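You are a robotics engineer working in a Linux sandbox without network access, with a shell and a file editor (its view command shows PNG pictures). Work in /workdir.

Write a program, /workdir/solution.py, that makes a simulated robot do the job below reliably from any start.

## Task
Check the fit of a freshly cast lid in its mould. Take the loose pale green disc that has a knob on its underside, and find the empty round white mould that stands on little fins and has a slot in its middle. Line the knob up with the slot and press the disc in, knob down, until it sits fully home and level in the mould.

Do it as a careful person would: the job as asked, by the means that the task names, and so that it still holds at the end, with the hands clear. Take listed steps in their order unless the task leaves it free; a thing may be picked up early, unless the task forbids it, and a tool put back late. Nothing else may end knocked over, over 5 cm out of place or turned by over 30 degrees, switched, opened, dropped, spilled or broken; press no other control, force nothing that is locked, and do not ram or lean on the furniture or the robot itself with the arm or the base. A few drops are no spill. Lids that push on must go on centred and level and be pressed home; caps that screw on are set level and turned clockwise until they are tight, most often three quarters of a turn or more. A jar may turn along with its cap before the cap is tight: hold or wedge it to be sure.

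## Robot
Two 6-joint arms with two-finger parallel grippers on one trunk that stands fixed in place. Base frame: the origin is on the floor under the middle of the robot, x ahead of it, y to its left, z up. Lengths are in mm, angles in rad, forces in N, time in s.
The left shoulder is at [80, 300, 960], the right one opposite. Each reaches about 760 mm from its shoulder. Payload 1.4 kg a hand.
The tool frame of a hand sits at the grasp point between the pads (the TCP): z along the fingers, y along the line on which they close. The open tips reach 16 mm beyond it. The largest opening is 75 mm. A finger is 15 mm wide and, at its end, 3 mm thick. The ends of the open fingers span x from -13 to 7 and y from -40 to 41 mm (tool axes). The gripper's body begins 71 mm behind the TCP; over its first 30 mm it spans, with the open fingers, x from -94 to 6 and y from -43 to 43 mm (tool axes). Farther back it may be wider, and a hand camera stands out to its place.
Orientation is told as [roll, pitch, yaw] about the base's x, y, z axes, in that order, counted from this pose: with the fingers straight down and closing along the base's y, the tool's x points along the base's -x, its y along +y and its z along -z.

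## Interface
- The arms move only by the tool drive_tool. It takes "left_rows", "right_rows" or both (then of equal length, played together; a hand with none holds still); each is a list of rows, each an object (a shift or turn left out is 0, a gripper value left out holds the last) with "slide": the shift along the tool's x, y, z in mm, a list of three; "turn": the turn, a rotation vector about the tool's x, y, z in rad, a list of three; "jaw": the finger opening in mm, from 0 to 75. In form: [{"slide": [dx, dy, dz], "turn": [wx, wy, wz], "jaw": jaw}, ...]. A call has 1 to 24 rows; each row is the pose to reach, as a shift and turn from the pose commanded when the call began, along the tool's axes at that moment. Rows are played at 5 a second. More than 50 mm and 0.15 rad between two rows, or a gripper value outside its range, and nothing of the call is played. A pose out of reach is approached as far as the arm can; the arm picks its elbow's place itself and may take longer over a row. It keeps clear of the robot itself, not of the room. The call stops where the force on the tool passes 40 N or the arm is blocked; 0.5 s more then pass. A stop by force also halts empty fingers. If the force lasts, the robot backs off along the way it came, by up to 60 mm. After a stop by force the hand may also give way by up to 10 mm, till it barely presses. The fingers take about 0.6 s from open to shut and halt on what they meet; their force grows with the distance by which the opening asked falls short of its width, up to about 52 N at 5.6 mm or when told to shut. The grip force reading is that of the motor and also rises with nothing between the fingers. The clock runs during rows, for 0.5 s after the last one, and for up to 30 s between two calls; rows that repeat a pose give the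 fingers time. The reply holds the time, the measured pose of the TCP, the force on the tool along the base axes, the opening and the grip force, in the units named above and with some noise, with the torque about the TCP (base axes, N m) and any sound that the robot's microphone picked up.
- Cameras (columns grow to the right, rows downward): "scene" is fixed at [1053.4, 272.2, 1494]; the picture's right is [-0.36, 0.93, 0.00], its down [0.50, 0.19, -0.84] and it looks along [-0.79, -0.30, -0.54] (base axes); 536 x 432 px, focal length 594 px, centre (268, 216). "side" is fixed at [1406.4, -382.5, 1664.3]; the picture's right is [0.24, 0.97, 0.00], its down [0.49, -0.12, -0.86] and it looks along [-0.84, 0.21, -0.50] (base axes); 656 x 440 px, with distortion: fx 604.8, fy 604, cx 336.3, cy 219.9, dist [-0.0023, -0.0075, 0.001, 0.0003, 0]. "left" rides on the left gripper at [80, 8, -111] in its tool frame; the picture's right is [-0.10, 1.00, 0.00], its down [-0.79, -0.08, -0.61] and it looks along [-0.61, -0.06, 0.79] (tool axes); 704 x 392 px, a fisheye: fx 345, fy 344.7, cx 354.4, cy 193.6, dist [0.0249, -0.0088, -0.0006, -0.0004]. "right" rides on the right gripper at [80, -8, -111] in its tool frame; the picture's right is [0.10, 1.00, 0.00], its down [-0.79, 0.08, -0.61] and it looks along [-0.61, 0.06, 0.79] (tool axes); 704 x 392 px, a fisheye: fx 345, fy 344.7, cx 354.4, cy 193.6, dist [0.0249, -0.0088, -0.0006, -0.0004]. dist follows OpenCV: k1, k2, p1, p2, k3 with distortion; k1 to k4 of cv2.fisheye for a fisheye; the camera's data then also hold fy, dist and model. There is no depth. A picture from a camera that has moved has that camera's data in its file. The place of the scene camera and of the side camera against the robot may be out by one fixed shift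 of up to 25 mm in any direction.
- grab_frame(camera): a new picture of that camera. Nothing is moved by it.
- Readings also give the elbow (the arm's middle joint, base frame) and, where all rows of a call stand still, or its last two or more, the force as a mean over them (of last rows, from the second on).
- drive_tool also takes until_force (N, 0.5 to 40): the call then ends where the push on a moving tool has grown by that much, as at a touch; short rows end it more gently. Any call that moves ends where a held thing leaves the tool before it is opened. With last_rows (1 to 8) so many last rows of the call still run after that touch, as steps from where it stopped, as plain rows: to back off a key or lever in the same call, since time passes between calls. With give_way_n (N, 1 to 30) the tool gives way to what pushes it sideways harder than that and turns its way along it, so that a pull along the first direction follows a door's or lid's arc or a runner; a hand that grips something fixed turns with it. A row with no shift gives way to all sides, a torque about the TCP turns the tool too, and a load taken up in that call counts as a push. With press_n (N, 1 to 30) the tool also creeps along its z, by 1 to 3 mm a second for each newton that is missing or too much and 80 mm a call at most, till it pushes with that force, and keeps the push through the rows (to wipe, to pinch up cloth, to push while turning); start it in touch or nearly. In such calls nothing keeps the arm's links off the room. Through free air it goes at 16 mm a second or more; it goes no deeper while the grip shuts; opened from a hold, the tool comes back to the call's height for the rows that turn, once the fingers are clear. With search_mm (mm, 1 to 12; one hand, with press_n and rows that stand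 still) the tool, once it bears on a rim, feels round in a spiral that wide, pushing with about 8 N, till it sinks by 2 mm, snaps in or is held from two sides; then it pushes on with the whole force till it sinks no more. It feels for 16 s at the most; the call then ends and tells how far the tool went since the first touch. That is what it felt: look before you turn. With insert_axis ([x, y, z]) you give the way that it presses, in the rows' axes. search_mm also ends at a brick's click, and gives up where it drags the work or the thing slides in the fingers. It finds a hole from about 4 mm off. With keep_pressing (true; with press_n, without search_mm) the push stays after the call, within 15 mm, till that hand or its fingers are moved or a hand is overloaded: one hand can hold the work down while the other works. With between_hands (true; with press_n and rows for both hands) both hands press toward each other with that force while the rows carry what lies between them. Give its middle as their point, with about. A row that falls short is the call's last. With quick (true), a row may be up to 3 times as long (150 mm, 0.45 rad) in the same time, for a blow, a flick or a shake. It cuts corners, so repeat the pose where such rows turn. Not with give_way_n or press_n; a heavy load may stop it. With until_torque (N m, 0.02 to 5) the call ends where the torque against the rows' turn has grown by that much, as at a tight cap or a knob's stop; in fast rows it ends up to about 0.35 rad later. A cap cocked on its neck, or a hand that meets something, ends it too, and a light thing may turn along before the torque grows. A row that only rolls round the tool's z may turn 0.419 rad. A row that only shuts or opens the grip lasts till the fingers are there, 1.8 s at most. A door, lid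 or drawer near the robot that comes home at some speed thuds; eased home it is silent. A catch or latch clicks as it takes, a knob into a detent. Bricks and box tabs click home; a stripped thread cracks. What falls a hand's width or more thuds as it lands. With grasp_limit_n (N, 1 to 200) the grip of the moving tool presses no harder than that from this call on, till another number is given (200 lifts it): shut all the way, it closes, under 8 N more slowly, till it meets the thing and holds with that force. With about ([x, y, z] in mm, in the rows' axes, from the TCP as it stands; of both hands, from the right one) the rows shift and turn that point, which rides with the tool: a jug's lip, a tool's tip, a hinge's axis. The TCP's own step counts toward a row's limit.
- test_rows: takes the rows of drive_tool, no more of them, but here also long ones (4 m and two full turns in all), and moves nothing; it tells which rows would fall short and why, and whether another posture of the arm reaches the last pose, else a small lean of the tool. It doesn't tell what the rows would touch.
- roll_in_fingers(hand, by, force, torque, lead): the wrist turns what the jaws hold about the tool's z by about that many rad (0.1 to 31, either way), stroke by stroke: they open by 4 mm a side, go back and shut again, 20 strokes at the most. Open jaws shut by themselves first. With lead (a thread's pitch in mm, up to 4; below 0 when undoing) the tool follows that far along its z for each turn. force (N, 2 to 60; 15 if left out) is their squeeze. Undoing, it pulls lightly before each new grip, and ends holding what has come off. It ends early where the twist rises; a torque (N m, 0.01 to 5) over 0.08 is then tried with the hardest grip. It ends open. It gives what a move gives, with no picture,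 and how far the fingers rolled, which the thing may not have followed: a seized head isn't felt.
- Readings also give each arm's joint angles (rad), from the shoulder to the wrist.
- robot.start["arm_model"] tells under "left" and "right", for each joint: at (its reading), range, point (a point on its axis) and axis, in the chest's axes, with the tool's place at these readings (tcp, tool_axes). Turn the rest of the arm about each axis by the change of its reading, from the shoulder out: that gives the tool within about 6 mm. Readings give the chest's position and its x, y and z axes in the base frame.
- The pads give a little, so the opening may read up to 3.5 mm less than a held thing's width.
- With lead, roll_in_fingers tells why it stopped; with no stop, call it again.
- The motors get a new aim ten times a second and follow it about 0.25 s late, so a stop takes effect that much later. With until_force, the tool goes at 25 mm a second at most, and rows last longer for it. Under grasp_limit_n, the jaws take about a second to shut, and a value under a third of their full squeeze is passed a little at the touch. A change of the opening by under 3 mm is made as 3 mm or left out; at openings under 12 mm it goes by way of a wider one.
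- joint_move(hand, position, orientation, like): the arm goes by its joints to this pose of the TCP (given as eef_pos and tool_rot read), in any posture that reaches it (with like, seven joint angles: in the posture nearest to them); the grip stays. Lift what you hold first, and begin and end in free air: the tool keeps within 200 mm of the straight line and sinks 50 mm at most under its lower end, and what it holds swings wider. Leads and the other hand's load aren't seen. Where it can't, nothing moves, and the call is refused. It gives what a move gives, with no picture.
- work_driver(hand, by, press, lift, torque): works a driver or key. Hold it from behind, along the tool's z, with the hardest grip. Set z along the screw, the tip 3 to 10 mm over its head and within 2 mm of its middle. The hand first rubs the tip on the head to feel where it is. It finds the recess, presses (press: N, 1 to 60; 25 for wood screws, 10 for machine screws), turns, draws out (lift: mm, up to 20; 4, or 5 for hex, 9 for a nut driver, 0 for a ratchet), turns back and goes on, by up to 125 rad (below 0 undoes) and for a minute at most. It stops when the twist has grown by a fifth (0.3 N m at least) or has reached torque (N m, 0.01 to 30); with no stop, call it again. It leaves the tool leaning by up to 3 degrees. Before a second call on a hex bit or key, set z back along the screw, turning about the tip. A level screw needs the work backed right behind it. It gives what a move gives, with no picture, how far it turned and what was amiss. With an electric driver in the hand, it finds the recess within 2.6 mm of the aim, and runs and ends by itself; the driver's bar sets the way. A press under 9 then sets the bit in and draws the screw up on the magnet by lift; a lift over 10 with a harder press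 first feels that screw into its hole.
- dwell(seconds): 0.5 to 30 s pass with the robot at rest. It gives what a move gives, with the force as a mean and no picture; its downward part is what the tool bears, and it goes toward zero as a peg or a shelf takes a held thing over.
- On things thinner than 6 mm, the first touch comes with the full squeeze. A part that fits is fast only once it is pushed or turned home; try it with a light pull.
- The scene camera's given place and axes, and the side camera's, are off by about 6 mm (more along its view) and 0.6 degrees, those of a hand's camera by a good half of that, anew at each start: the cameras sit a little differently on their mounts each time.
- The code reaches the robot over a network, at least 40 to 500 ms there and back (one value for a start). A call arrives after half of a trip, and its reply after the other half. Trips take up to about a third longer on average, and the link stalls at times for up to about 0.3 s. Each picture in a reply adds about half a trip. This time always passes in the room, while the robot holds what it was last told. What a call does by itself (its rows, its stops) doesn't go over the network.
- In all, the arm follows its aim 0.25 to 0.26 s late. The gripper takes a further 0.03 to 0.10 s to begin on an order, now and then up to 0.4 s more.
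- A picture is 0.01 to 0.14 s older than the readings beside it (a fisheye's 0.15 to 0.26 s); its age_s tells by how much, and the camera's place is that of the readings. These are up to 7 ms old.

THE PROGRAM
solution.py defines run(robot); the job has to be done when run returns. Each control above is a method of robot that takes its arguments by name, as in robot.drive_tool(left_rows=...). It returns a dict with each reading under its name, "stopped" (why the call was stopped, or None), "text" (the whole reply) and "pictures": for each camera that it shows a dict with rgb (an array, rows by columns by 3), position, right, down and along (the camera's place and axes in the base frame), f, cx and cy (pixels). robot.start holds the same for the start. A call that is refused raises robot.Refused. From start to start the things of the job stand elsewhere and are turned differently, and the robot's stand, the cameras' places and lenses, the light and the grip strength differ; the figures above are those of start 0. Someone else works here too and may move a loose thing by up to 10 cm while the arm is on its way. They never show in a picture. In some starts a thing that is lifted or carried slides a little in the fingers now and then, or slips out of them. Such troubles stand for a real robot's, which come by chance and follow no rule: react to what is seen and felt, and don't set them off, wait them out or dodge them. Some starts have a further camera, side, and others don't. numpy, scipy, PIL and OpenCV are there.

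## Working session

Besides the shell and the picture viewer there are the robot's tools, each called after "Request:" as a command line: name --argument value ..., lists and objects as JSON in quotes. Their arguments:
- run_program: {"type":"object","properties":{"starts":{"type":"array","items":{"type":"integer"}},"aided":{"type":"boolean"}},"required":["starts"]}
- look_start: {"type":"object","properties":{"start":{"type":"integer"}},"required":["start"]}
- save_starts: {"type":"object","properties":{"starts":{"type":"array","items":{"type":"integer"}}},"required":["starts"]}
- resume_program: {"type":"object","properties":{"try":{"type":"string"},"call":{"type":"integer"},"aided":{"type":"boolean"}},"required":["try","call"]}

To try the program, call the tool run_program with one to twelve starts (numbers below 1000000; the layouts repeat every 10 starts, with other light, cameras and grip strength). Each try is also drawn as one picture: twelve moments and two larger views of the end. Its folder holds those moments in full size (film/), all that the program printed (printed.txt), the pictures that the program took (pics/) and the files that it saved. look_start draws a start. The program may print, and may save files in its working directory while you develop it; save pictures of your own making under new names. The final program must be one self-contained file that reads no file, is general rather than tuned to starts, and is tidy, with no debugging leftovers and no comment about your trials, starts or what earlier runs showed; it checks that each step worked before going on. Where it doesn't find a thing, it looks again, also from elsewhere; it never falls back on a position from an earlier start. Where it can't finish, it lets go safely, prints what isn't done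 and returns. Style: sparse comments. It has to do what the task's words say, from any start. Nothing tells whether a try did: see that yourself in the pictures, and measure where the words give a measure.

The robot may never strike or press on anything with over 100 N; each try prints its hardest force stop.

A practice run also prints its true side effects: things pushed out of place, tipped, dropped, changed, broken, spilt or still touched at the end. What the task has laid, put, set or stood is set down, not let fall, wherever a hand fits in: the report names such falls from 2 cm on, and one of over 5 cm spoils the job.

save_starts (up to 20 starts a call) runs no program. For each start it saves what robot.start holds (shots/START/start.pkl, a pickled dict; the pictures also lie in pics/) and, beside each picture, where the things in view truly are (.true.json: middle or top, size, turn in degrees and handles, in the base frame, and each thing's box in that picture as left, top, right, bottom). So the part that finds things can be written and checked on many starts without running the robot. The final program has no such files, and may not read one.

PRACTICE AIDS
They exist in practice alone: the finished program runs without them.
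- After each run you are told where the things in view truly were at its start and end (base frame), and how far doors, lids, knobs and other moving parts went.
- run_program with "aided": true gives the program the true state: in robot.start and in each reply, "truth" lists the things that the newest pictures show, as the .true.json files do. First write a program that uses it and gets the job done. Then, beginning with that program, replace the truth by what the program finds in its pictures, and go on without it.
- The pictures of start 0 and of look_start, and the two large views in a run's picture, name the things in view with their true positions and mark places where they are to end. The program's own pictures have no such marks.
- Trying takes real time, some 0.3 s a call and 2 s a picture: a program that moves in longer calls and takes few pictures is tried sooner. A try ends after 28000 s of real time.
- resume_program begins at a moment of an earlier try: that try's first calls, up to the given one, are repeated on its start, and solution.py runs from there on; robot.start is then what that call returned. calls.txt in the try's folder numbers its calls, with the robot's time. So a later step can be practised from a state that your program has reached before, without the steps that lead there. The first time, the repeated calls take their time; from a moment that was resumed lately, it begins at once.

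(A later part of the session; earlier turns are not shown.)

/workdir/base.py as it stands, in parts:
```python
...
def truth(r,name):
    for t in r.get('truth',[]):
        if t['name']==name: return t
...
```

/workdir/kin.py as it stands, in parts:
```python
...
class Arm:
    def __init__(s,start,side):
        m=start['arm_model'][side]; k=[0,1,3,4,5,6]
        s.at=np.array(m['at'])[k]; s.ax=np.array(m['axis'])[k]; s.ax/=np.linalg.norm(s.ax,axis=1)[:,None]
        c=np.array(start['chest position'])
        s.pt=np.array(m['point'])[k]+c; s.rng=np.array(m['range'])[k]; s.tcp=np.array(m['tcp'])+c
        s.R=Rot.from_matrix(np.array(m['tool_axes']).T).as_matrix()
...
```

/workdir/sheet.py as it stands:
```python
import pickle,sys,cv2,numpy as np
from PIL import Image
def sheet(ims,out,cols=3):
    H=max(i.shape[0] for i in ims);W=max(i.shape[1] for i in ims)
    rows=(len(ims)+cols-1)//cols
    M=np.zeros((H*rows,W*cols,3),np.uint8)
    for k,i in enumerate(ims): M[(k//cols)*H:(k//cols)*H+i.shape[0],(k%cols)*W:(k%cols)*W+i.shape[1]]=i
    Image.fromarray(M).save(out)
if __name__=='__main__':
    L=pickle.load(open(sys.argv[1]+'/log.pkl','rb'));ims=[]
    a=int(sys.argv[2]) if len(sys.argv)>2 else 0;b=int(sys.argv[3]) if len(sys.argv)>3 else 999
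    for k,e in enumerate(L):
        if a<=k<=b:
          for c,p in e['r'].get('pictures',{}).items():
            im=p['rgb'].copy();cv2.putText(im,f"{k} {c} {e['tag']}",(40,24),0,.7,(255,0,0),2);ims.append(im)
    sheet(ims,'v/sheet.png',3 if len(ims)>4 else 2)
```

View /workdir/v/a.png

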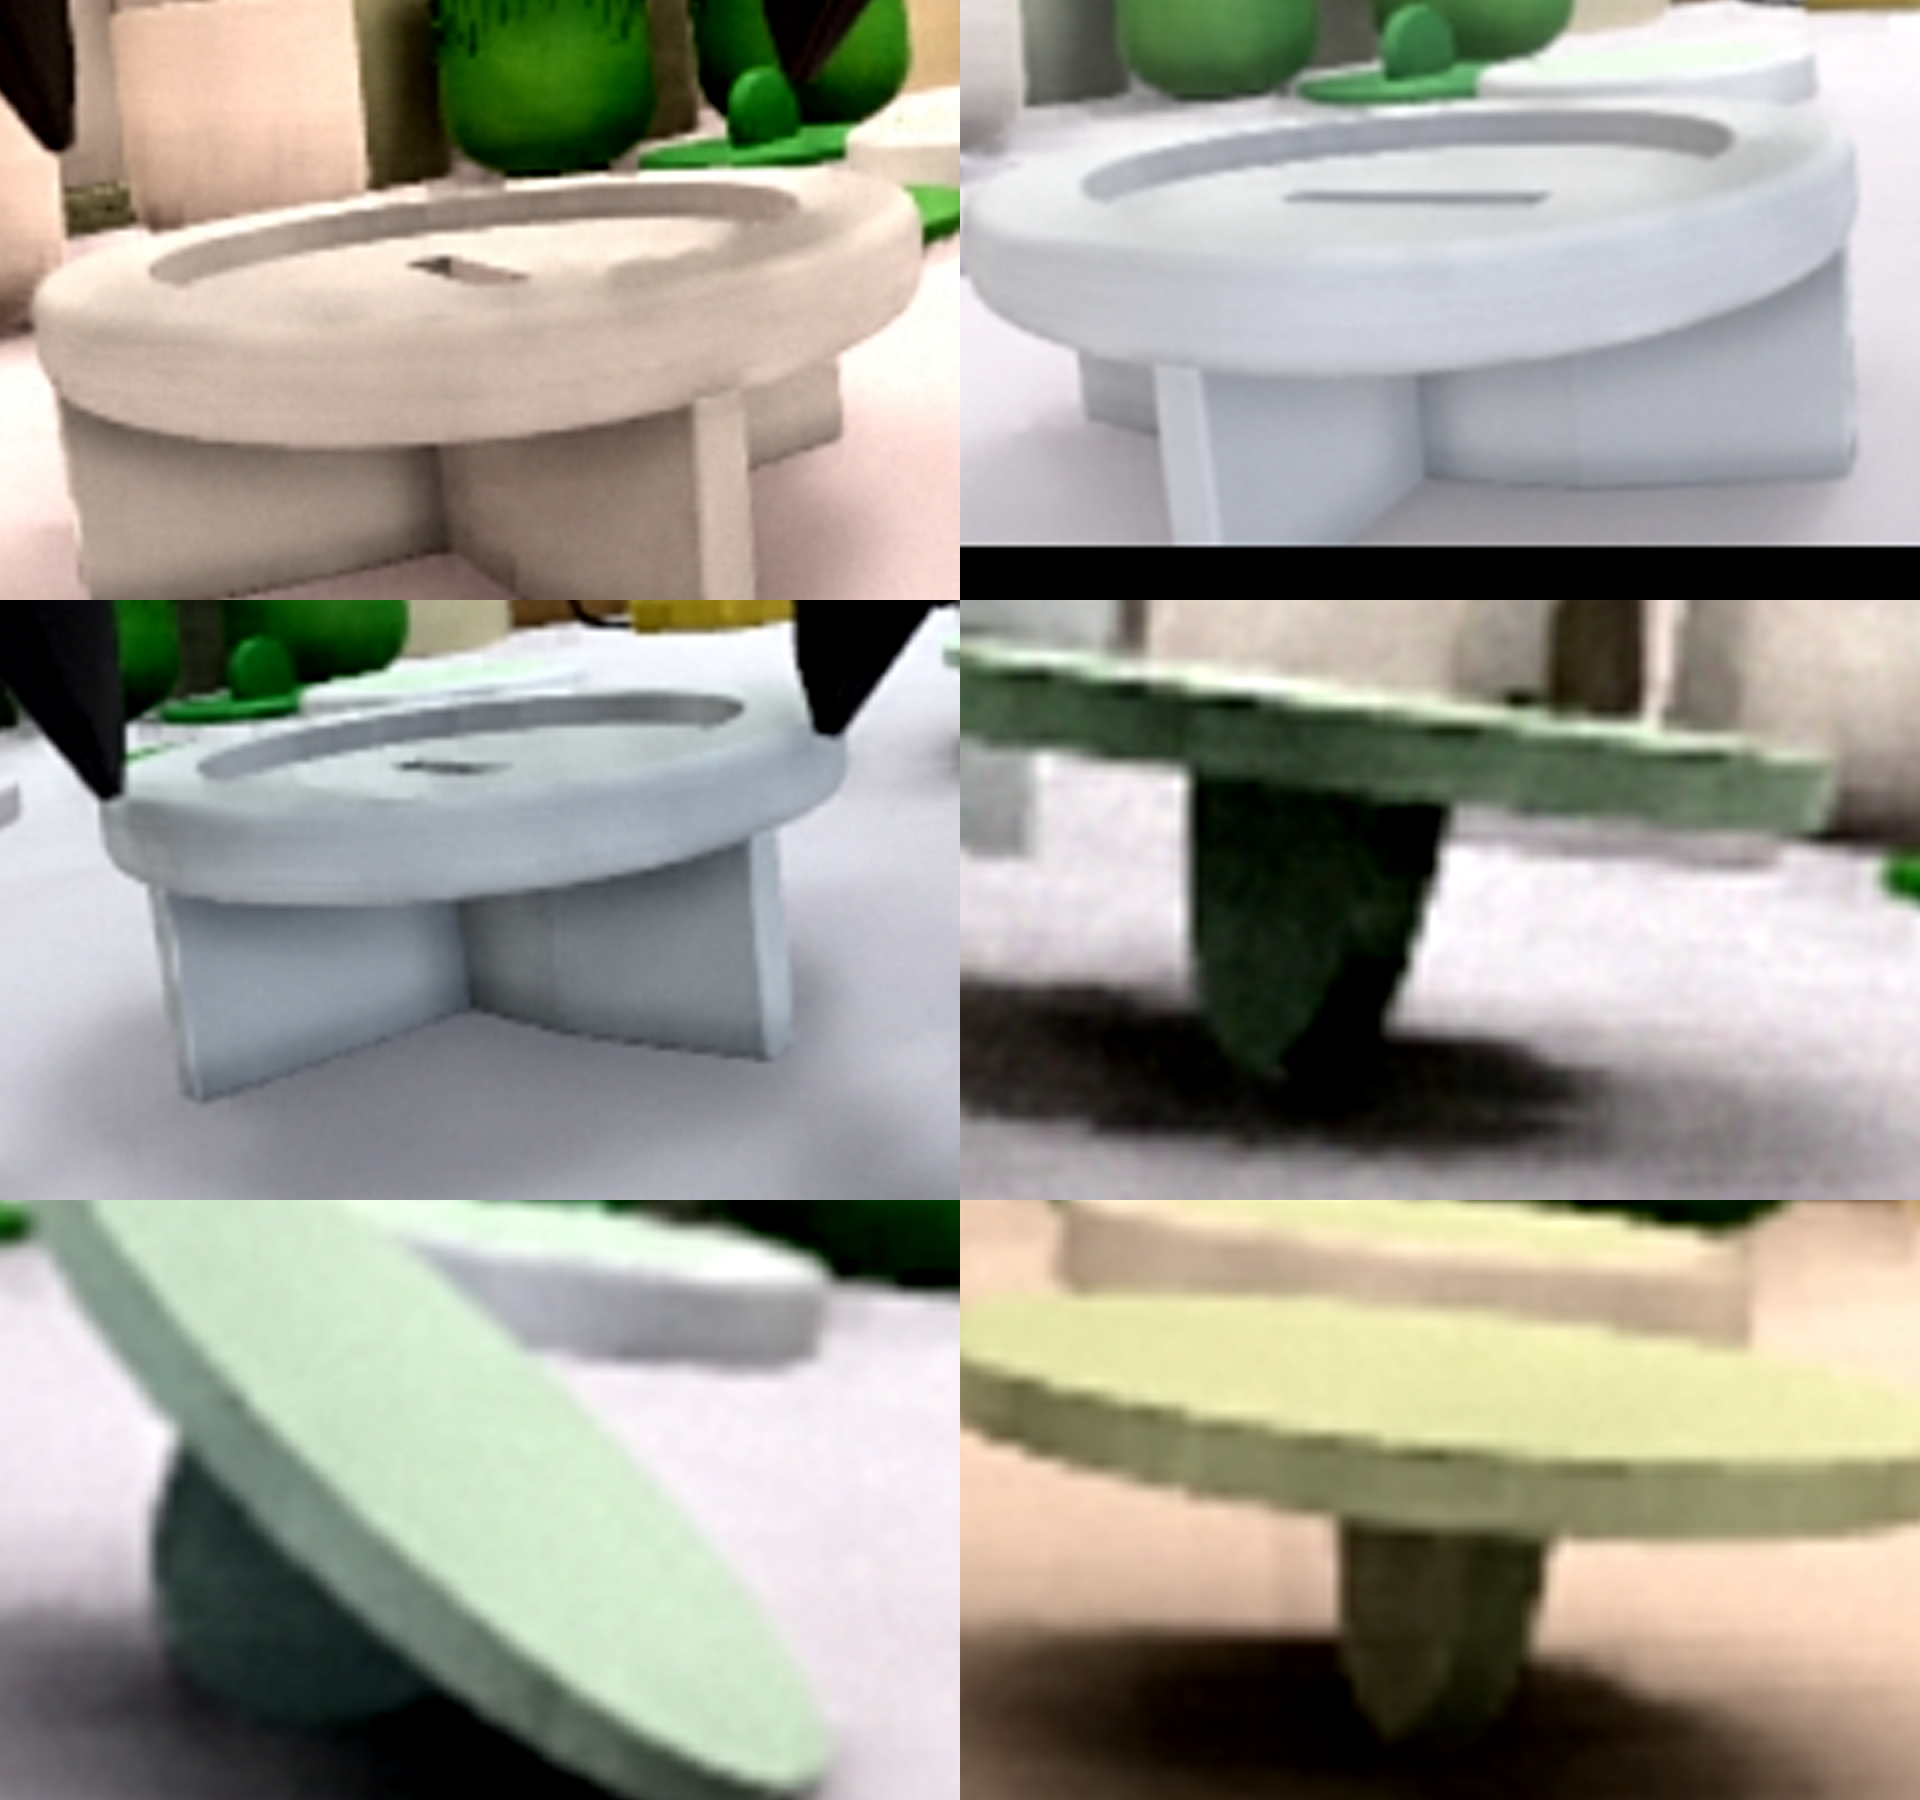

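```bash
cd /workdir; cat > vis.py <<'E'
import numpy as np,cv2
from scipy.spatial.transform import Rotation as Rot
def rv(v): return Rot.from_rotvec(v).as_matrix()
def lg(R): return Rot.from_matrix(R).as_rotvec()
def pose(R=np.eye(3),p=(0,0,0)):
    T=np.eye(4);T[:3,:3]=R;T[:3,3]=p;return T
inv=np.linalg.inv
def apply(T,P): return P@T[:3,:3].T+T[:3,3]
def nudge(T,x): return T@pose(rv(x[3:]),x[:3])
def diff(A,B):
    D=inv(A)@B;return np.r_[D[:3,3],lg(D[:3,:3])]
def unit(v): return v/np.maximum(np.linalg.norm(v,axis=-1,keepdims=True),1e-9)
S=dict(Ri=35.,Ro=48.,dep=5.,rho=2.5,h=11.5,sl=13.5,sw=2.75,fr=46.,fw=2.,H=35.,R=34.5,t=4.5,ka=13.,kb=21.5,kw=2.5,kp=2.)
def ring(n):
    a=(np.arange(n)+.5)*2*np.pi/n
    return np.c_[np.cos(a),np.sin(a),0*a],np.c_[-np.sin(a),np.cos(a),0*a]*2*np.pi/n
def seg(a,b,n):
    a,b=np.array(a,float),np.array(b,float)
    return a+np.outer((np.arange(n)+.5)/n,b-a),np.tile((b-a)/n,(n,1))
def cross_r(P,eye,z):
    s=(z-P[:,2])/(eye[2]-P[:,2]+1e-9)
    return np.where((s>0)&(s<1),np.hypot(*(P+s[:,None]*(eye-P))[:,:2].T),np.nan)
Z=np.array([0,0,1.])
def pack(parts):
    P=np.vstack([p[0] for p in parts]);T=np.vstack([p[1] for p in parts])
    return (P,T)+tuple(np.concatenate([np.broadcast_to(p[k],len(p[0])) for p in parts]).astype(float) for k in (2,3))+(np.concatenate([np.full(len(p[0]),i) for i,p in enumerate(parts)]),)
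def mould(eye):
    """points, tangents, weight, polarity"""
    o,t=ring(120);parts=[]
    far=(o*S['Ri']-eye)[:,None,:]@o[:,:,None];far=far[:,0,0]/np.linalg.norm(eye)
    parts.append((o*S['Ri'],t*S['Ri'],np.where(far>.15,1,0),1))
    P=o*S['Ri']-Z*S['dep'];parts.append((P,t*S['Ri'],(far>.15)&(cross_r(P,eye,0)<S['Ri']-.3),-1))
    a,b=S['sl'],S['sw'];c=[(a,b),(-a,b),(-a,-b),(a,-b),(a,b)]
    for i in range(4):
        P,T=seg((*c[i],-S['dep']),(*c[i+1],-S['dep']),4 if i%2 else 16)
        parts.append((P,T,1.5*(cross_r(P,eye,0)<S['Ri']-1),1))
    r=S['Ro']-S['rho']
    for z,sg in ((-S['rho'],1),(S['rho']-S['h'],-1)):
        C=o*r+Z*z;v=eye-C;A=(v*o).sum(1);B=v[:,2]*sg
        be=np.arctan2(B,A)-sg*np.sign(eye[2]-z)*np.arccos(np.clip(S['rho']/np.hypot(A,B),0,1))
        P=C+S['rho']*(o*np.cos(be)[:,None]+np.outer(np.sin(be)*sg,Z))
        parts.append((P,t*r,.7*((be>0)&(be<np.pi/2)),0))
    for k in range(4):
        Q=rv(Z*k*np.pi/2);e=eye@Q
        for sg in (1,-1):
            for j,(a,b,n) in enumerate([((S['fr'],sg*S['fw'],-S['H']+1),(S['fr'],sg*S['fw'],-S['h']-1),12),((25,sg*S['fw'],-S['H']),(S['fr'],sg*S['fw'],-S['H']),10)]):
                P,T=seg(a,b,n)
                vis=(e[1]*sg>S['fw']+2)|((j==0)&(e[0]>S['fr']))
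                s=P[:,0]/(P[:,0]-e[0]+1e-9)
                hid=(e[0]<0)&(abs(P[:,1]+s*(e[1]-P[:,1]))<S['fr']+2)
                hid|=cross_r(P,e,-S['h']+1.5)<S['Ro']+1
                parts.append((P@Q.T,T@Q.T,.7*(vis&~hid),0))
    return pack(parts)
def disc(eye):
    o,t=ring(120);parts=[]
    near=((eye-o*S['R'])*o).sum(1)/np.linalg.norm(eye)
    parts.append((o*S['R'],t*S['R'],(near>0)|(eye[2]>0),0))
    P=o*S['R']-Z*S['t'];parts.append((P,t*S['R'],(near>0)|(eye[2]<-S['t']),0))
    az=np.arctan2(eye[1],eye[0]);da=np.arccos(min(1,S['R']/np.hypot(*eye[:2])))
    for a in (az+da,az-da):
        p=S['R']*np.array([np.cos(a),np.sin(a),0]);parts.append((*seg(p-Z*.6,p-Z*(S['t']-.6),4),1.5,0))
    a=(np.arange(41))*np.pi/40;e=2/S['kp']
    K=np.c_[S['ka']*np.sign(np.cos(a))*abs(np.cos(a))**e,0*a,-S['t']-S['kb']*abs(np.sin(a))**e]
    T=np.diff(K,axis=0);K=(K[1:]+K[:-1])/2;N=np.c_[-T[:,2],0*T[:,0],T[:,0]]
    for sg in (1,-1):
        P=K+[0,sg*S['kw'],0];face=eye[1]*sg>S['kw'];band=((eye-P)*N).sum(1)>0
        parts.append((P,T,(face|band)*np.where(face&band,.6,1)*~(cross_r(P,eye,-S['t'])<S['R']+1),0))
    return pack(parts)
class View:
    def __init__(s,pic):
        s.rgb=np.asarray(pic['rgb']);s.h,s.w=s.rgb.shape[:2]
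        U,_,V=np.linalg.svd(np.c_[pic['right'],pic['down'],pic['along']]);s.T=pose(U@V,pic['position'])
        s.f=np.array([pic['f'],pic.get('fy',pic['f'])]);s.c=np.array([pic['cx'],pic['cy']])
        s.fish=pic.get('model')=='fisheye';s.k=np.array(pic.get('dist',np.zeros(5)),float)
        im=s.rgb.astype(np.float32)@np.array([[.3,.5,.2],[-.5,1,-.5],[.4,0,-.4]],np.float32).T
        im=cv2.GaussianBlur(im,(0,0),.7)
        s.gx=cv2.Scharr(im,-1,1,0)/32;s.gy=cv2.Scharr(im,-1,0,1)/32
        s.g0=1.0+3*float(np.median(abs(s.gx[...,0])))
        s.free=np.zeros((s.h,s.w),np.uint8);s.free[3:-3,3:-3]=1
    def project(s,X):
        r=np.maximum(np.hypot(X[...,0],X[...,1]),1e-9)
        if s.fish:
            t=np.arctan2(r,X[...,2]);m=t*np.polyval(np.r_[s.k[::-1],1],t*t)/r
        else:
            z=np.maximum(X[...,2],1);m=np.polyval([s.k[1],s.k[0],1],np.minimum(r/z,2)**2)/z
        return X[...,:2]*m[...,None]*s.f+s.c
    def ray(s,uv):
        x=(np.asarray(uv,float)-s.c)/s.f;d=np.maximum(np.linalg.norm(x,axis=-1),1e-9);t=d
        for _ in range(5): t=d/np.polyval(np.r_[s.k[::-1],1] if s.fish else [s.k[1],s.k[0],1],t*t)
        t=t if s.fish else np.arctan(t)
        return np.concatenate([x*(np.sin(t)/d)[...,None],np.cos(t)[...,None]],-1)
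    def outline(s,model,T):
        P,Tg,w,pol,g=model(inv(T)[:3,3]);k=w>0;idx=np.flatnonzero(k);P,Tg,w,pol,g=P[k],Tg[k],w[k],pol[k],g[k]
        uv=s.project(apply(T,P));d=(s.project(apply(T,P+Tg*.01))-uv)*100
        L=np.linalg.norm(d,axis=1);n=unit(d)[:,::-1]*[-1,1]
        return P,uv,n,w*np.minimum(1,L/2),pol,g,idx
    def inside(s,uv):
        i=np.round(uv).astype(int)
        return s.free[np.clip(i[...,1],0,s.h-1),np.clip(i[...,0],0,s.w-1)]>0
    def strength(s,uv,n,pol,d):
        m=(uv[:,None]+n[:,None]*d[None,:,None]).astype(np.float32)
        gx,gy=(cv2.remap(g,m[...,0],m[...,1],cv2.INTER_CUBIC) for g in (s.gx,s.gy))
        a=gx*n[:,0,None,None]+gy*n[:,1,None,None];b=gy*n[:,0,None,None]-gx*n[:,1,None,None]
        g=np.where(pol[:,None]!=0,np.maximum(0,a[...,0]*pol[:,None]),np.linalg.norm(a,axis=2))
        return g,np.linalg.norm(b,axis=2),s.inside(m)
    def peaks(s,uv,n,pol,reach):
        d=np.arange(-reach,reach+.01,.5)
        g,b,ok=s.strength(uv,n,pol,d)
        l,c,r=g[:,:-2],g[:,1:-1],g[:,2:]
        at=d[1:-1]+.25*(l-r)/np.minimum(l-2*c+r,-1e-6)
        q=np.maximum(c-1.5*b[:,1:-1],0);q=q**2/(q**2+s.g0**2)
        pk=(c>l)&(c>=r)&ok[:,1:-1]
        return np.where(pk,at,0),q*pk
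    def refine(s,model,T,info=None,sigmas=(3,2,1.3,.9,.6),T0=None):
        info=np.diag([1e-3]*3+[30]*3) if info is None else info
        T0=T if T0 is None else T0
        for sg in sigmas:
            P,uv,n,w,pol,g,idx=s.outline(model,T);k=s.inside(uv)
            if k.sum()<15: return dict(T=T,score=0,H=info,seen=0)
            seen=w[k].sum()/w.sum();P,uv,n,w,pol,g,idx=P[k],uv[k],n[k],w[k],pol[k],g[k],idx[k]
            J=np.stack([((s.project(apply(nudge(T,e*h),P))-uv)*n).sum(1)/h for e,h in zip(np.eye(6),[.01]*3+[1e-4]*3)],1)
            at,q=s.peaks(uv,n,pol,np.ceil(2.5*sg)+1);x=np.zeros(6);x0=diff(T,T0)
            for _ in range(6):
                p=q*np.exp(-.5*((at-(J@x)[:,None])/sg)**2);tot=p.sum(1)
                m=(p*at).sum(1)/(tot+1e-9);W=w*tot/(tot+.25)
                H=J.T@(J*W[:,None])/max(sg,1)**2
                x=np.linalg.solve(H+info,J.T@(W*m)/max(sg,1)**2+info@x0)
            T=nudge(T,x)
        hit=p.max(1)
        return dict(T=T,score=float(w@hit/w.sum()),mass=float(w@hit),H=H,seen=seen,uv=uv+n*m[:,None],n=n,W=W,g=g,res=m-J@x,idx=idx,hit=hit,w=w)
    def maps(s):
        if not hasattr(s,'_m'):
            s._m=[]
            for k in range(12):
                c,n=np.cos(k*np.pi/12),np.sin(k*np.pi/12)
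                a=s.gx*c+s.gy*n;b=np.linalg.norm(s.gy*c-s.gx*n,axis=2);row=[]
                for g in (np.linalg.norm(a,axis=2),a[...,0],-a[...,0]):
                    q=np.maximum(g-2*b,0)**2;q=(q/(q+s.g0**2)*s.free).astype(np.float32)
                    q=cv2.GaussianBlur(cv2.dilate(q,np.ones((3,3))),(0,0),1.)
                    q-=.6*cv2.blur(q,(21,21))
                    row.append(cv2.copyMakeBorder(q[::2,::2],200,200,200,200,cv2.BORDER_CONSTANT))
                s._m.append(row)
        return s._m
    def slide(s,model,T,reach):
        P,uv,n,w,pol,g,idx=s.outline(model,T);M=s.maps();r=int(reach//2)
        k=np.round(np.arctan2(n[:,1],n[:,0])*12/np.pi).astype(int)%24;pol=(pol*np.where(k>=12,-1,1)).astype(int)
        acc=np.zeros((2*r+1,2*r+1),np.float32);ij=np.round(uv/2).astype(int)+200
        for (x,y),kk,p,ww in zip(ij,k%12,pol,w):
            m=M[kk][p]
            if r<=x<m.shape[1]-r and r<=y<m.shape[0]-r: acc+=np.float32(ww)*m[y-r:y+r+1,x-r:x+r+1]
        y,x=np.unravel_index(acc.argmax(),acc.shape)
        c=s.project(T[:3,3]);a,b=s.ray(c),s.ray(c+[2*(x-r),2*(y-r)])
        return acc.max()/w.sum(),pose(rv(np.cross(a,b)))@T
    def search(s,model,T,reach,sd,tries=40,keep=5,info=None):
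        rng=np.random.default_rng(0);out=[]
        for i in range(tries):
            x=rng.normal(size=6)*sd*(i>0);G=nudge(T,np.r_[0,0,0,x[3:]]);G[:3,3]*=1+x[0]
            out.append(s.slide(model,G,reach))
        out.sort(key=lambda o:-o[0])
        return max((s.refine(model,s.slide(model,G,8)[1],info) for _,G in out[:keep]),key=lambda f:f.get('mass',0))
def show(v,model,T,z=3,size=(660,400),txt='',others=()):
    c=v.project(apply(T,np.array([0,0,-8.])));sg=-1 if v.fish else 1
    M=np.array([[sg*z,0,size[0]/2-sg*z*c[0]],[0,sg*z,size[1]/2-sg*z*c[1]]])
    im=cv2.warpAffine(v.rgb,M,size,flags=cv2.INTER_CUBIC)
    for mm,TT in [(model,T),*others]:
        P,uv,n,w,pol,g,idx=v.outline(mm,TT)
        for p,ok in zip(uv@M[:,:2].T+M[:,2],v.inside(uv)): cv2.circle(im,(int(p[0]*16),int(p[1]*16)),14,(255,0,0) if ok else (0,0,255),-1,cv2.LINE_AA,4)
    cv2.putText(im,txt,(4,18),0,.55,(255,0,255),2);return im
E
cat > t1.py <<'E'
from vis import *
import pickle,time
from base import truth
from sheet import sheet
np.set_printoptions(precision=2,suppress=True,linewidth=200)
ims=[];F=[]
for run,ks in [('002_start0',[16,18,26]),('003_start4',[19,21,23,25]),('003_start8',[19,21,23]),('003_start6',[21,23,25,27]),('003_start10',[19,21,23,25]),('003_start13',[21,23,25,27])]:
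    L=pickle.load(open(f'runs/{run}/log.pkl','rb'))
    for k in ks:
        v=View(list(L[k]['r']['pictures'].values())[0]);M=truth(L[k]['r'],'mould knob small')
        W=pose(rv(Z*np.radians(M['yaw']+90)),np.array(M['top'])+[0,0,5]);T=inv(v.T)@W
        t=time.time();f=v.search(mould,T,110,np.array([.06,0,0,.07,.07,.05]),tries=60)
        E=W@inv(f['T'])
        print(run,k,'%.2f %.2f'%(f['score'],time.time()-t),E[:3,3]-v.T[:3,3],np.degrees(lg(E[:3,:3]@v.T[:3,:3].T)))
        ims.append(show(v,mould,f['T'],1.8,(490,300),f'{run} {k} {f["score"]:.2f}'));F.append((L[k]['r']['pictures'],f['T']))
sheet(ims,'v/a.png',4);pickle.dump(F,open('mfits.pkl','wb'))
E
python3 t1.py
```

```text
002_start0 16 0.62 0.61 [ 0.24  1.94 -2.54] [-1.68 -4.96  2.03]
002_start0 18 0.58 0.53 [-1.51 -3.32 -3.89] [-2.14 -2.99  2.7 ]
002_start0 26 0.59 0.53 [-1.36 -8.06 -3.36] [-2.03 -2.93  4.54]
003_start4 19 0.69 0.52 [ 2.47  4.   -2.23] [1.81 0.29 0.3 ]
003_start4 21 0.62 0.53 [-1.19 -6.37 -3.56] [1.45 0.24 3.66]
003_start4 23 0.58 0.54 [ 4.3   7.38 -3.2 ] [ 1.5   0.08 -0.5 ]
003_start4 25 0.57 0.51 [ 0.33 -3.   -2.77] [1.75 0.22 3.41]
003_start8 19 0.60 0.51 [12.81 14.24 -9.83] [ 6.55  4.44 -0.62]
003_start8 21 0.60 0.55 [  3.02   0.56 -10.86] [6.13 4.96 3.96]
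003_start8 23 0.65 0.54 [ 3.89  3.45 -9.65] [6.18 5.14 3.64]
003_start6 21 0.68 0.52 [-4.84  8.69  1.12] [ 2.83 -2.2  -2.3 ]
003_start6 23 0.65 0.52 [-7.75 -2.03  1.32] [ 2.98 -2.27  0.7 ]
003_start6 25 0.62 0.52 [-4.49 11.58  1.13] [ 2.97 -2.42 -4.08]
003_start6 27 0.64 0.50 [-4.2  13.92  1.39] [ 2.96 -2.4  -5.02]
003_start10 19 0.77 0.50 [-5.82 -7.84 -1.99] [-0.49 -1.12  1.49]
003_start10 21 0.57 0.52 [-4.91 -5.77 -5.51] [-1.18 -1.81  0.42]
003_start10 23 0.59 0.50 [ 0.06  4.63 -3.42] [-1.1  -1.29 -3.57]
003_start10 25 0.61 0.49 [-1.19  4.56 -2.96] [-1.02 -1.25 -3.43]
003_start13 21 0.68 0.49 [-8.1  -0.44  2.56] [-0.57 -1.17  0.32]
003_start13 23 0.60 0.49 [-9.11  3.36  2.09] [-1.21 -1.94 -0.11]
003_start13 25 0.62 0.50 [-6.9   5.53  2.72] [-1.04 -1.69 -1.21]
003_start13 27 0.59 0.49 [-7.72  2.8   1.71] [-1.17 -2.   -0.29]
```

View /workdir/v/a.png

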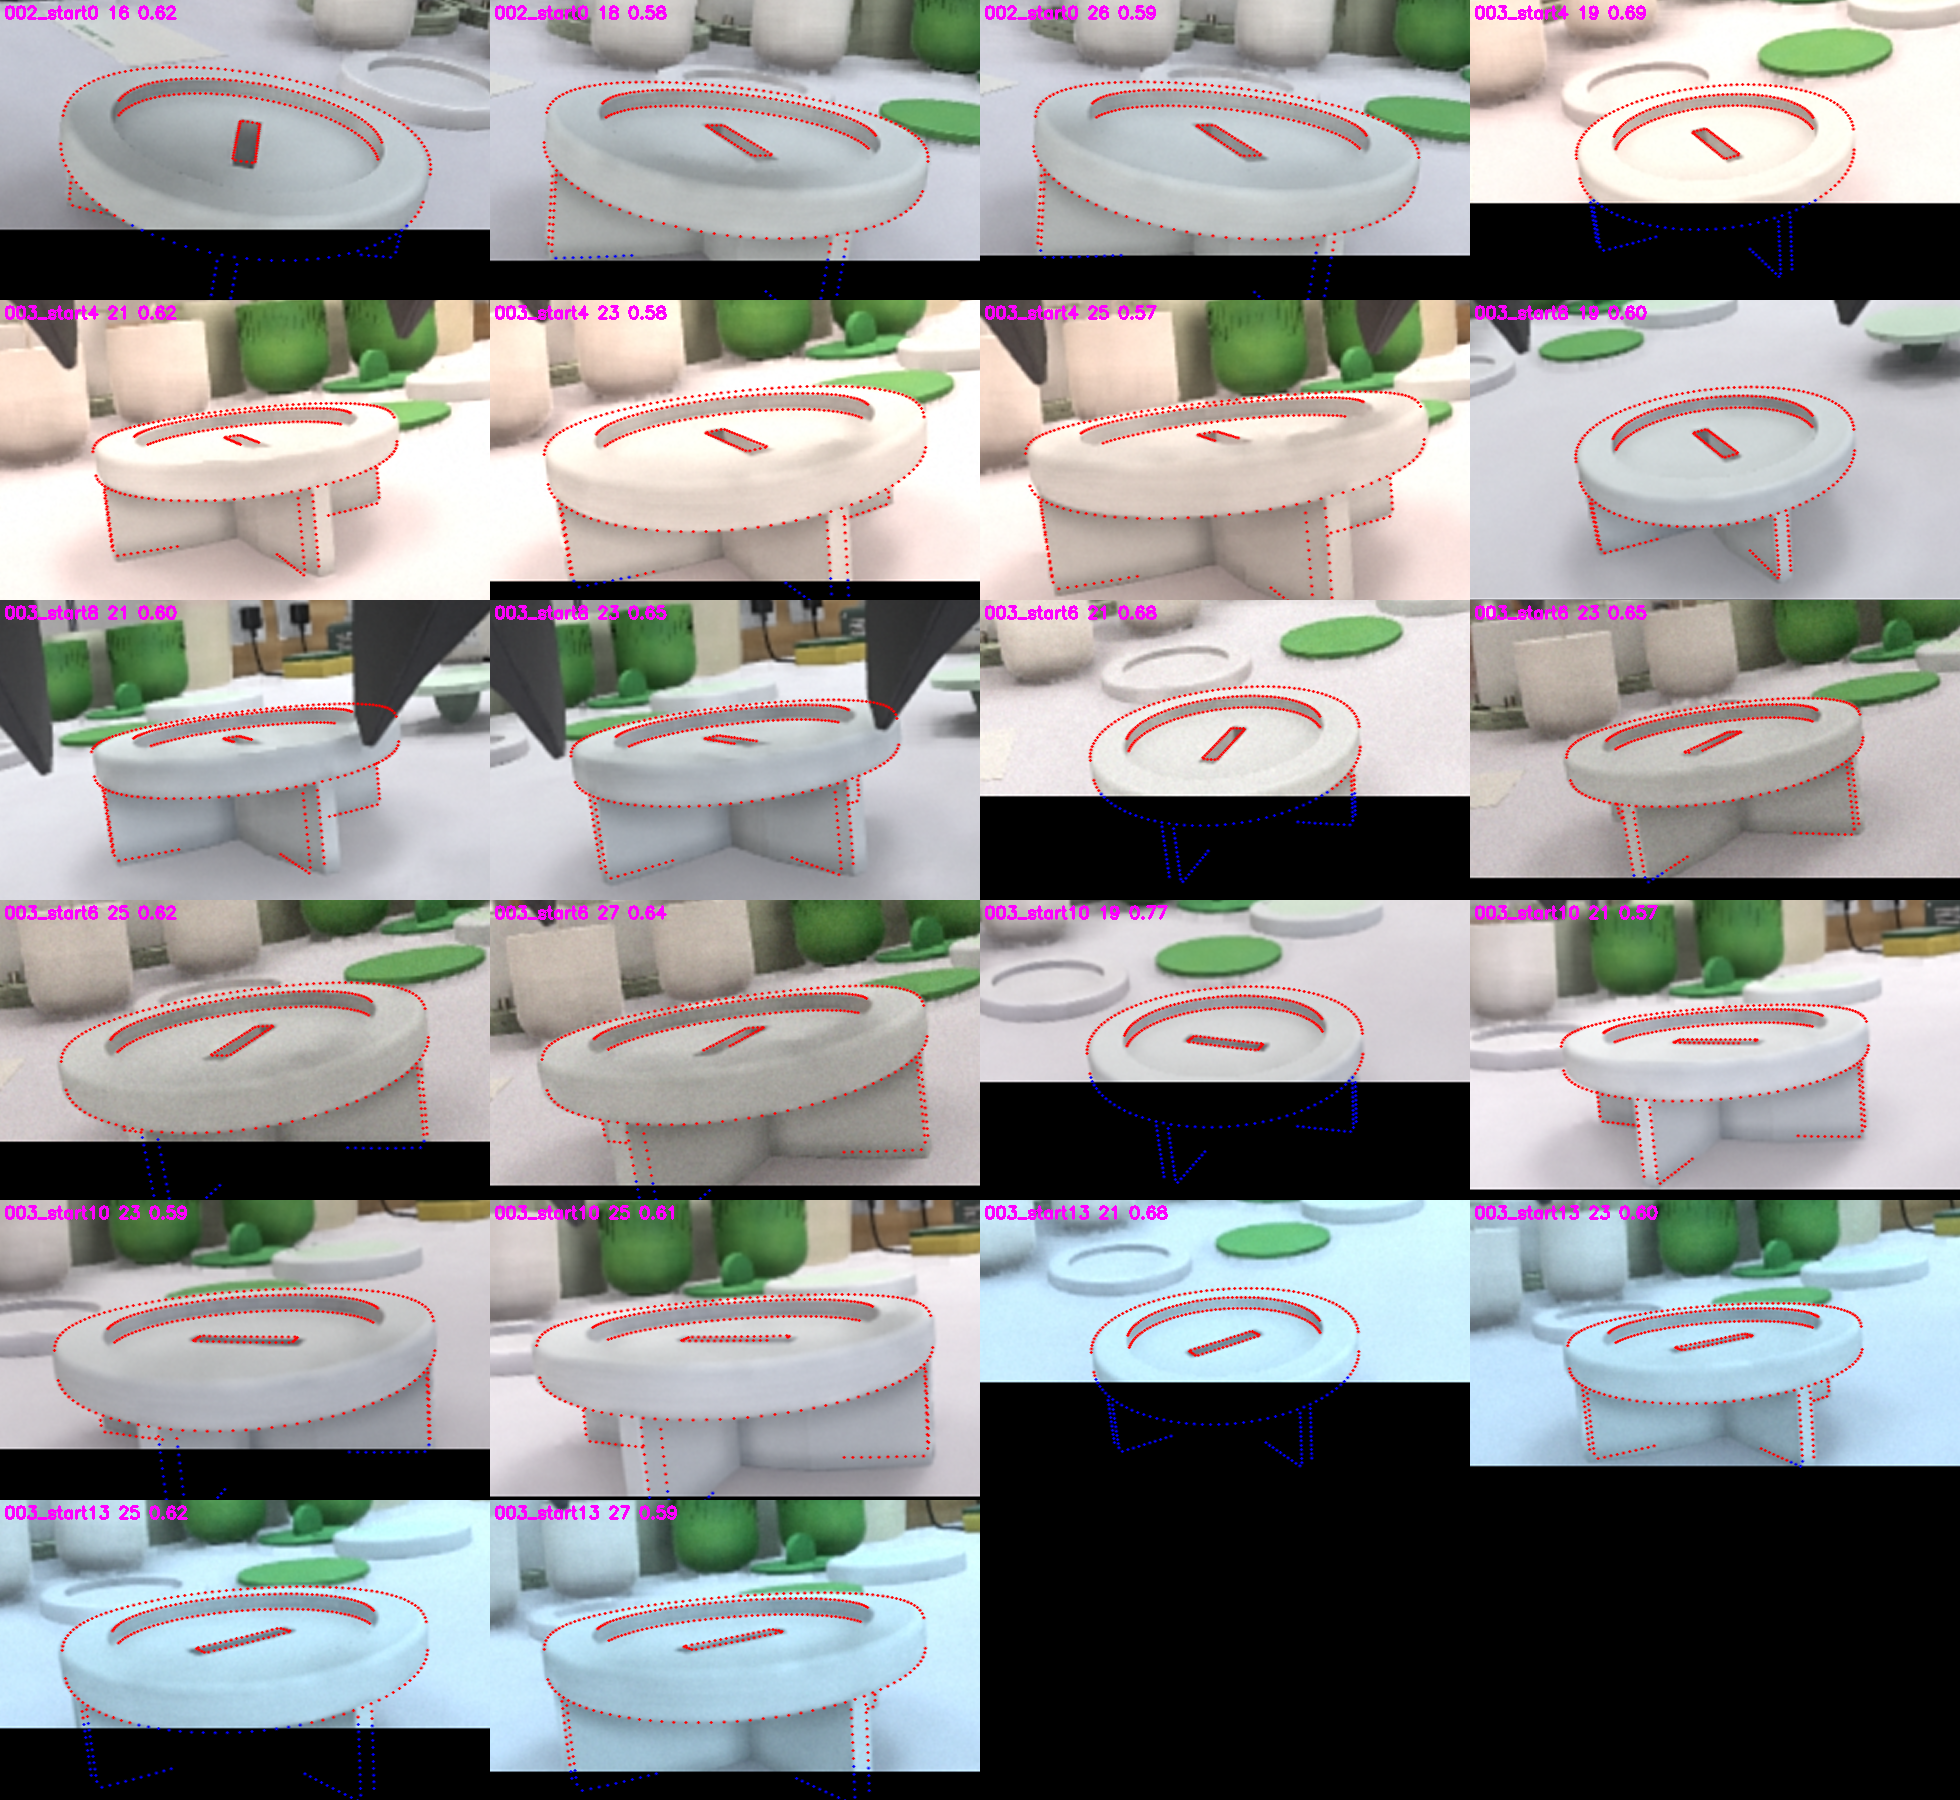

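```bash
cd /workdir; cat > shape.py <<'E'
from vis import *
import vis
np.set_printoptions(precision=2,suppress=True,linewidth=200)
def yawfit(v,model,T,rng):
    return max((v.refine(model,nudge(T,np.array([0,0,0,0,0,np.radians(a)])),sigmas=(2,1.3,.9,.6)) for a in rng),key=lambda f:f.get('mass',0))
def bundle(VT,model,keys,iters=4,rng=(-6,-3,0,3,6)):
    for it in range(iters):
        A=np.zeros((len(keys),)*2);b=np.zeros(len(keys));sc=[];rs=[]
        for e in VT:
            v=e[0];f=yawfit(v,model,e[1],rng if it%2==0 else (0,));T=e[1]=f['T'];sc.append(f['score'])
            f=v.refine(model,T,sigmas=(1.2,));T=f['T']
            def res(T):
                P=model(inv(T)[:3,3])[0][f['idx']];return ((v.project(apply(T,P))-f['uv'])*f['n']).sum(1)*np.sqrt(f['W'])
            r=res(T);Jp=np.stack([(res(nudge(T,d*1e-4))-r)/1e-4 for d in np.eye(6)],1);Js=[]
            for k in keys:
                S[k]+=1e-3;Js.append((res(T)-r)/1e-3);S[k]-=1e-3
            Js=np.array(Js).T;Js-=Jp@np.linalg.lstsq(Jp,Js,rcond=None)[0]
            A+=Js.T@Js;b-=Js.T@r;rs.append(np.sqrt(r@r/f['W'].sum()))
        d=np.linalg.solve(A+np.eye(len(keys)),b)
        for k,x in zip(keys,d): S[k]+=x*1.3
        print(it,'%.3f %.3f'%(np.mean(sc),np.mean(rs)),{k:round(S[k],2) for k in keys})
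E
cat > t2.py <<'E'
from shape import *
import pickle
from sheet import sheet
VT=[[View(list(p.values())[0]),T] for p,T in pickle.load(open('mfits.pkl','rb'))]
bundle(VT,mould,['Ri','dep','rho','h','sl','sw','fr','fw','H'],10)
sheet([show(v,mould,T,3.2,(900,500)) for v,T in [VT[i] for i in (0,4,9,13,17,20)]],'v/a.png',2)
E
python3 t2.py | sed 's/np.float64//g'
```

```text
0 0.625 0.565 {'Ri': (35.81), 'dep': (4.61), 'rho': (0.88), 'h': (9.29), 'sl': (15.89), 'sw': (3.16), 'fr': (46.37), 'fw': (1.73), 'H': (34.39)}
1 0.705 0.421 {'Ri': (35.67), 'dep': (4.71), 'rho': (1.03), 'h': (9.67), 'sl': (15.66), 'sw': (3.07), 'fr': (46.67), 'fw': (1.65), 'H': (34.85)}
2 0.725 0.420 {'Ri': (35.74), 'dep': (4.68), 'rho': (0.92), 'h': (9.5), 'sl': (15.7), 'sw': (3.09), 'fr': (46.98), 'fw': (2.27), 'H': (34.85)}
3 0.742 0.375 {'Ri': (35.73), 'dep': (4.69), 'rho': (0.93), 'h': (9.54), 'sl': (15.69), 'sw': (3.08), 'fr': (47.1), 'fw': (2.42), 'H': (34.97)}
4 0.751 0.366 {'Ri': (35.74), 'dep': (4.69), 'rho': (0.9), 'h': (9.55), 'sl': (15.69), 'sw': (3.09), 'fr': (47.14), 'fw': (2.39), 'H': (35.12)}
5 0.751 0.365 {'Ri': (35.74), 'dep': (4.69), 'rho': (0.9), 'h': (9.54), 'sl': (15.68), 'sw': (3.09), 'fr': (47.15), 'fw': (2.4), 'H': (35.15)}
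6 0.752 0.365 {'Ri': (35.74), 'dep': (4.69), 'rho': (0.9), 'h': (9.55), 'sl': (15.67), 'sw': (3.09), 'fr': (47.14), 'fw': (2.4), 'H': (35.16)}
7 0.752 0.364 {'Ri': (35.74), 'dep': (4.69), 'rho': (0.9), 'h': (9.54), 'sl': (15.68), 'sw': (3.09), 'fr': (47.14), 'fw': (2.4), 'H': (35.16)}
8 0.752 0.364 {'Ri': (35.74), 'dep': (4.69), 'rho': (0.91), 'h': (9.55), 'sl': (15.66), 'sw': (3.09), 'fr': (47.14), 'fw': (2.4), 'H': (35.16)}
9 0.752 0.364 {'Ri': (35.74), 'dep': (4.69), 'rho': (0.9), 'h': (9.54), 'sl': (15.68), 'sw': (3.09), 'fr': (47.14), 'fw': (2.4), 'H': (35.16)}
```

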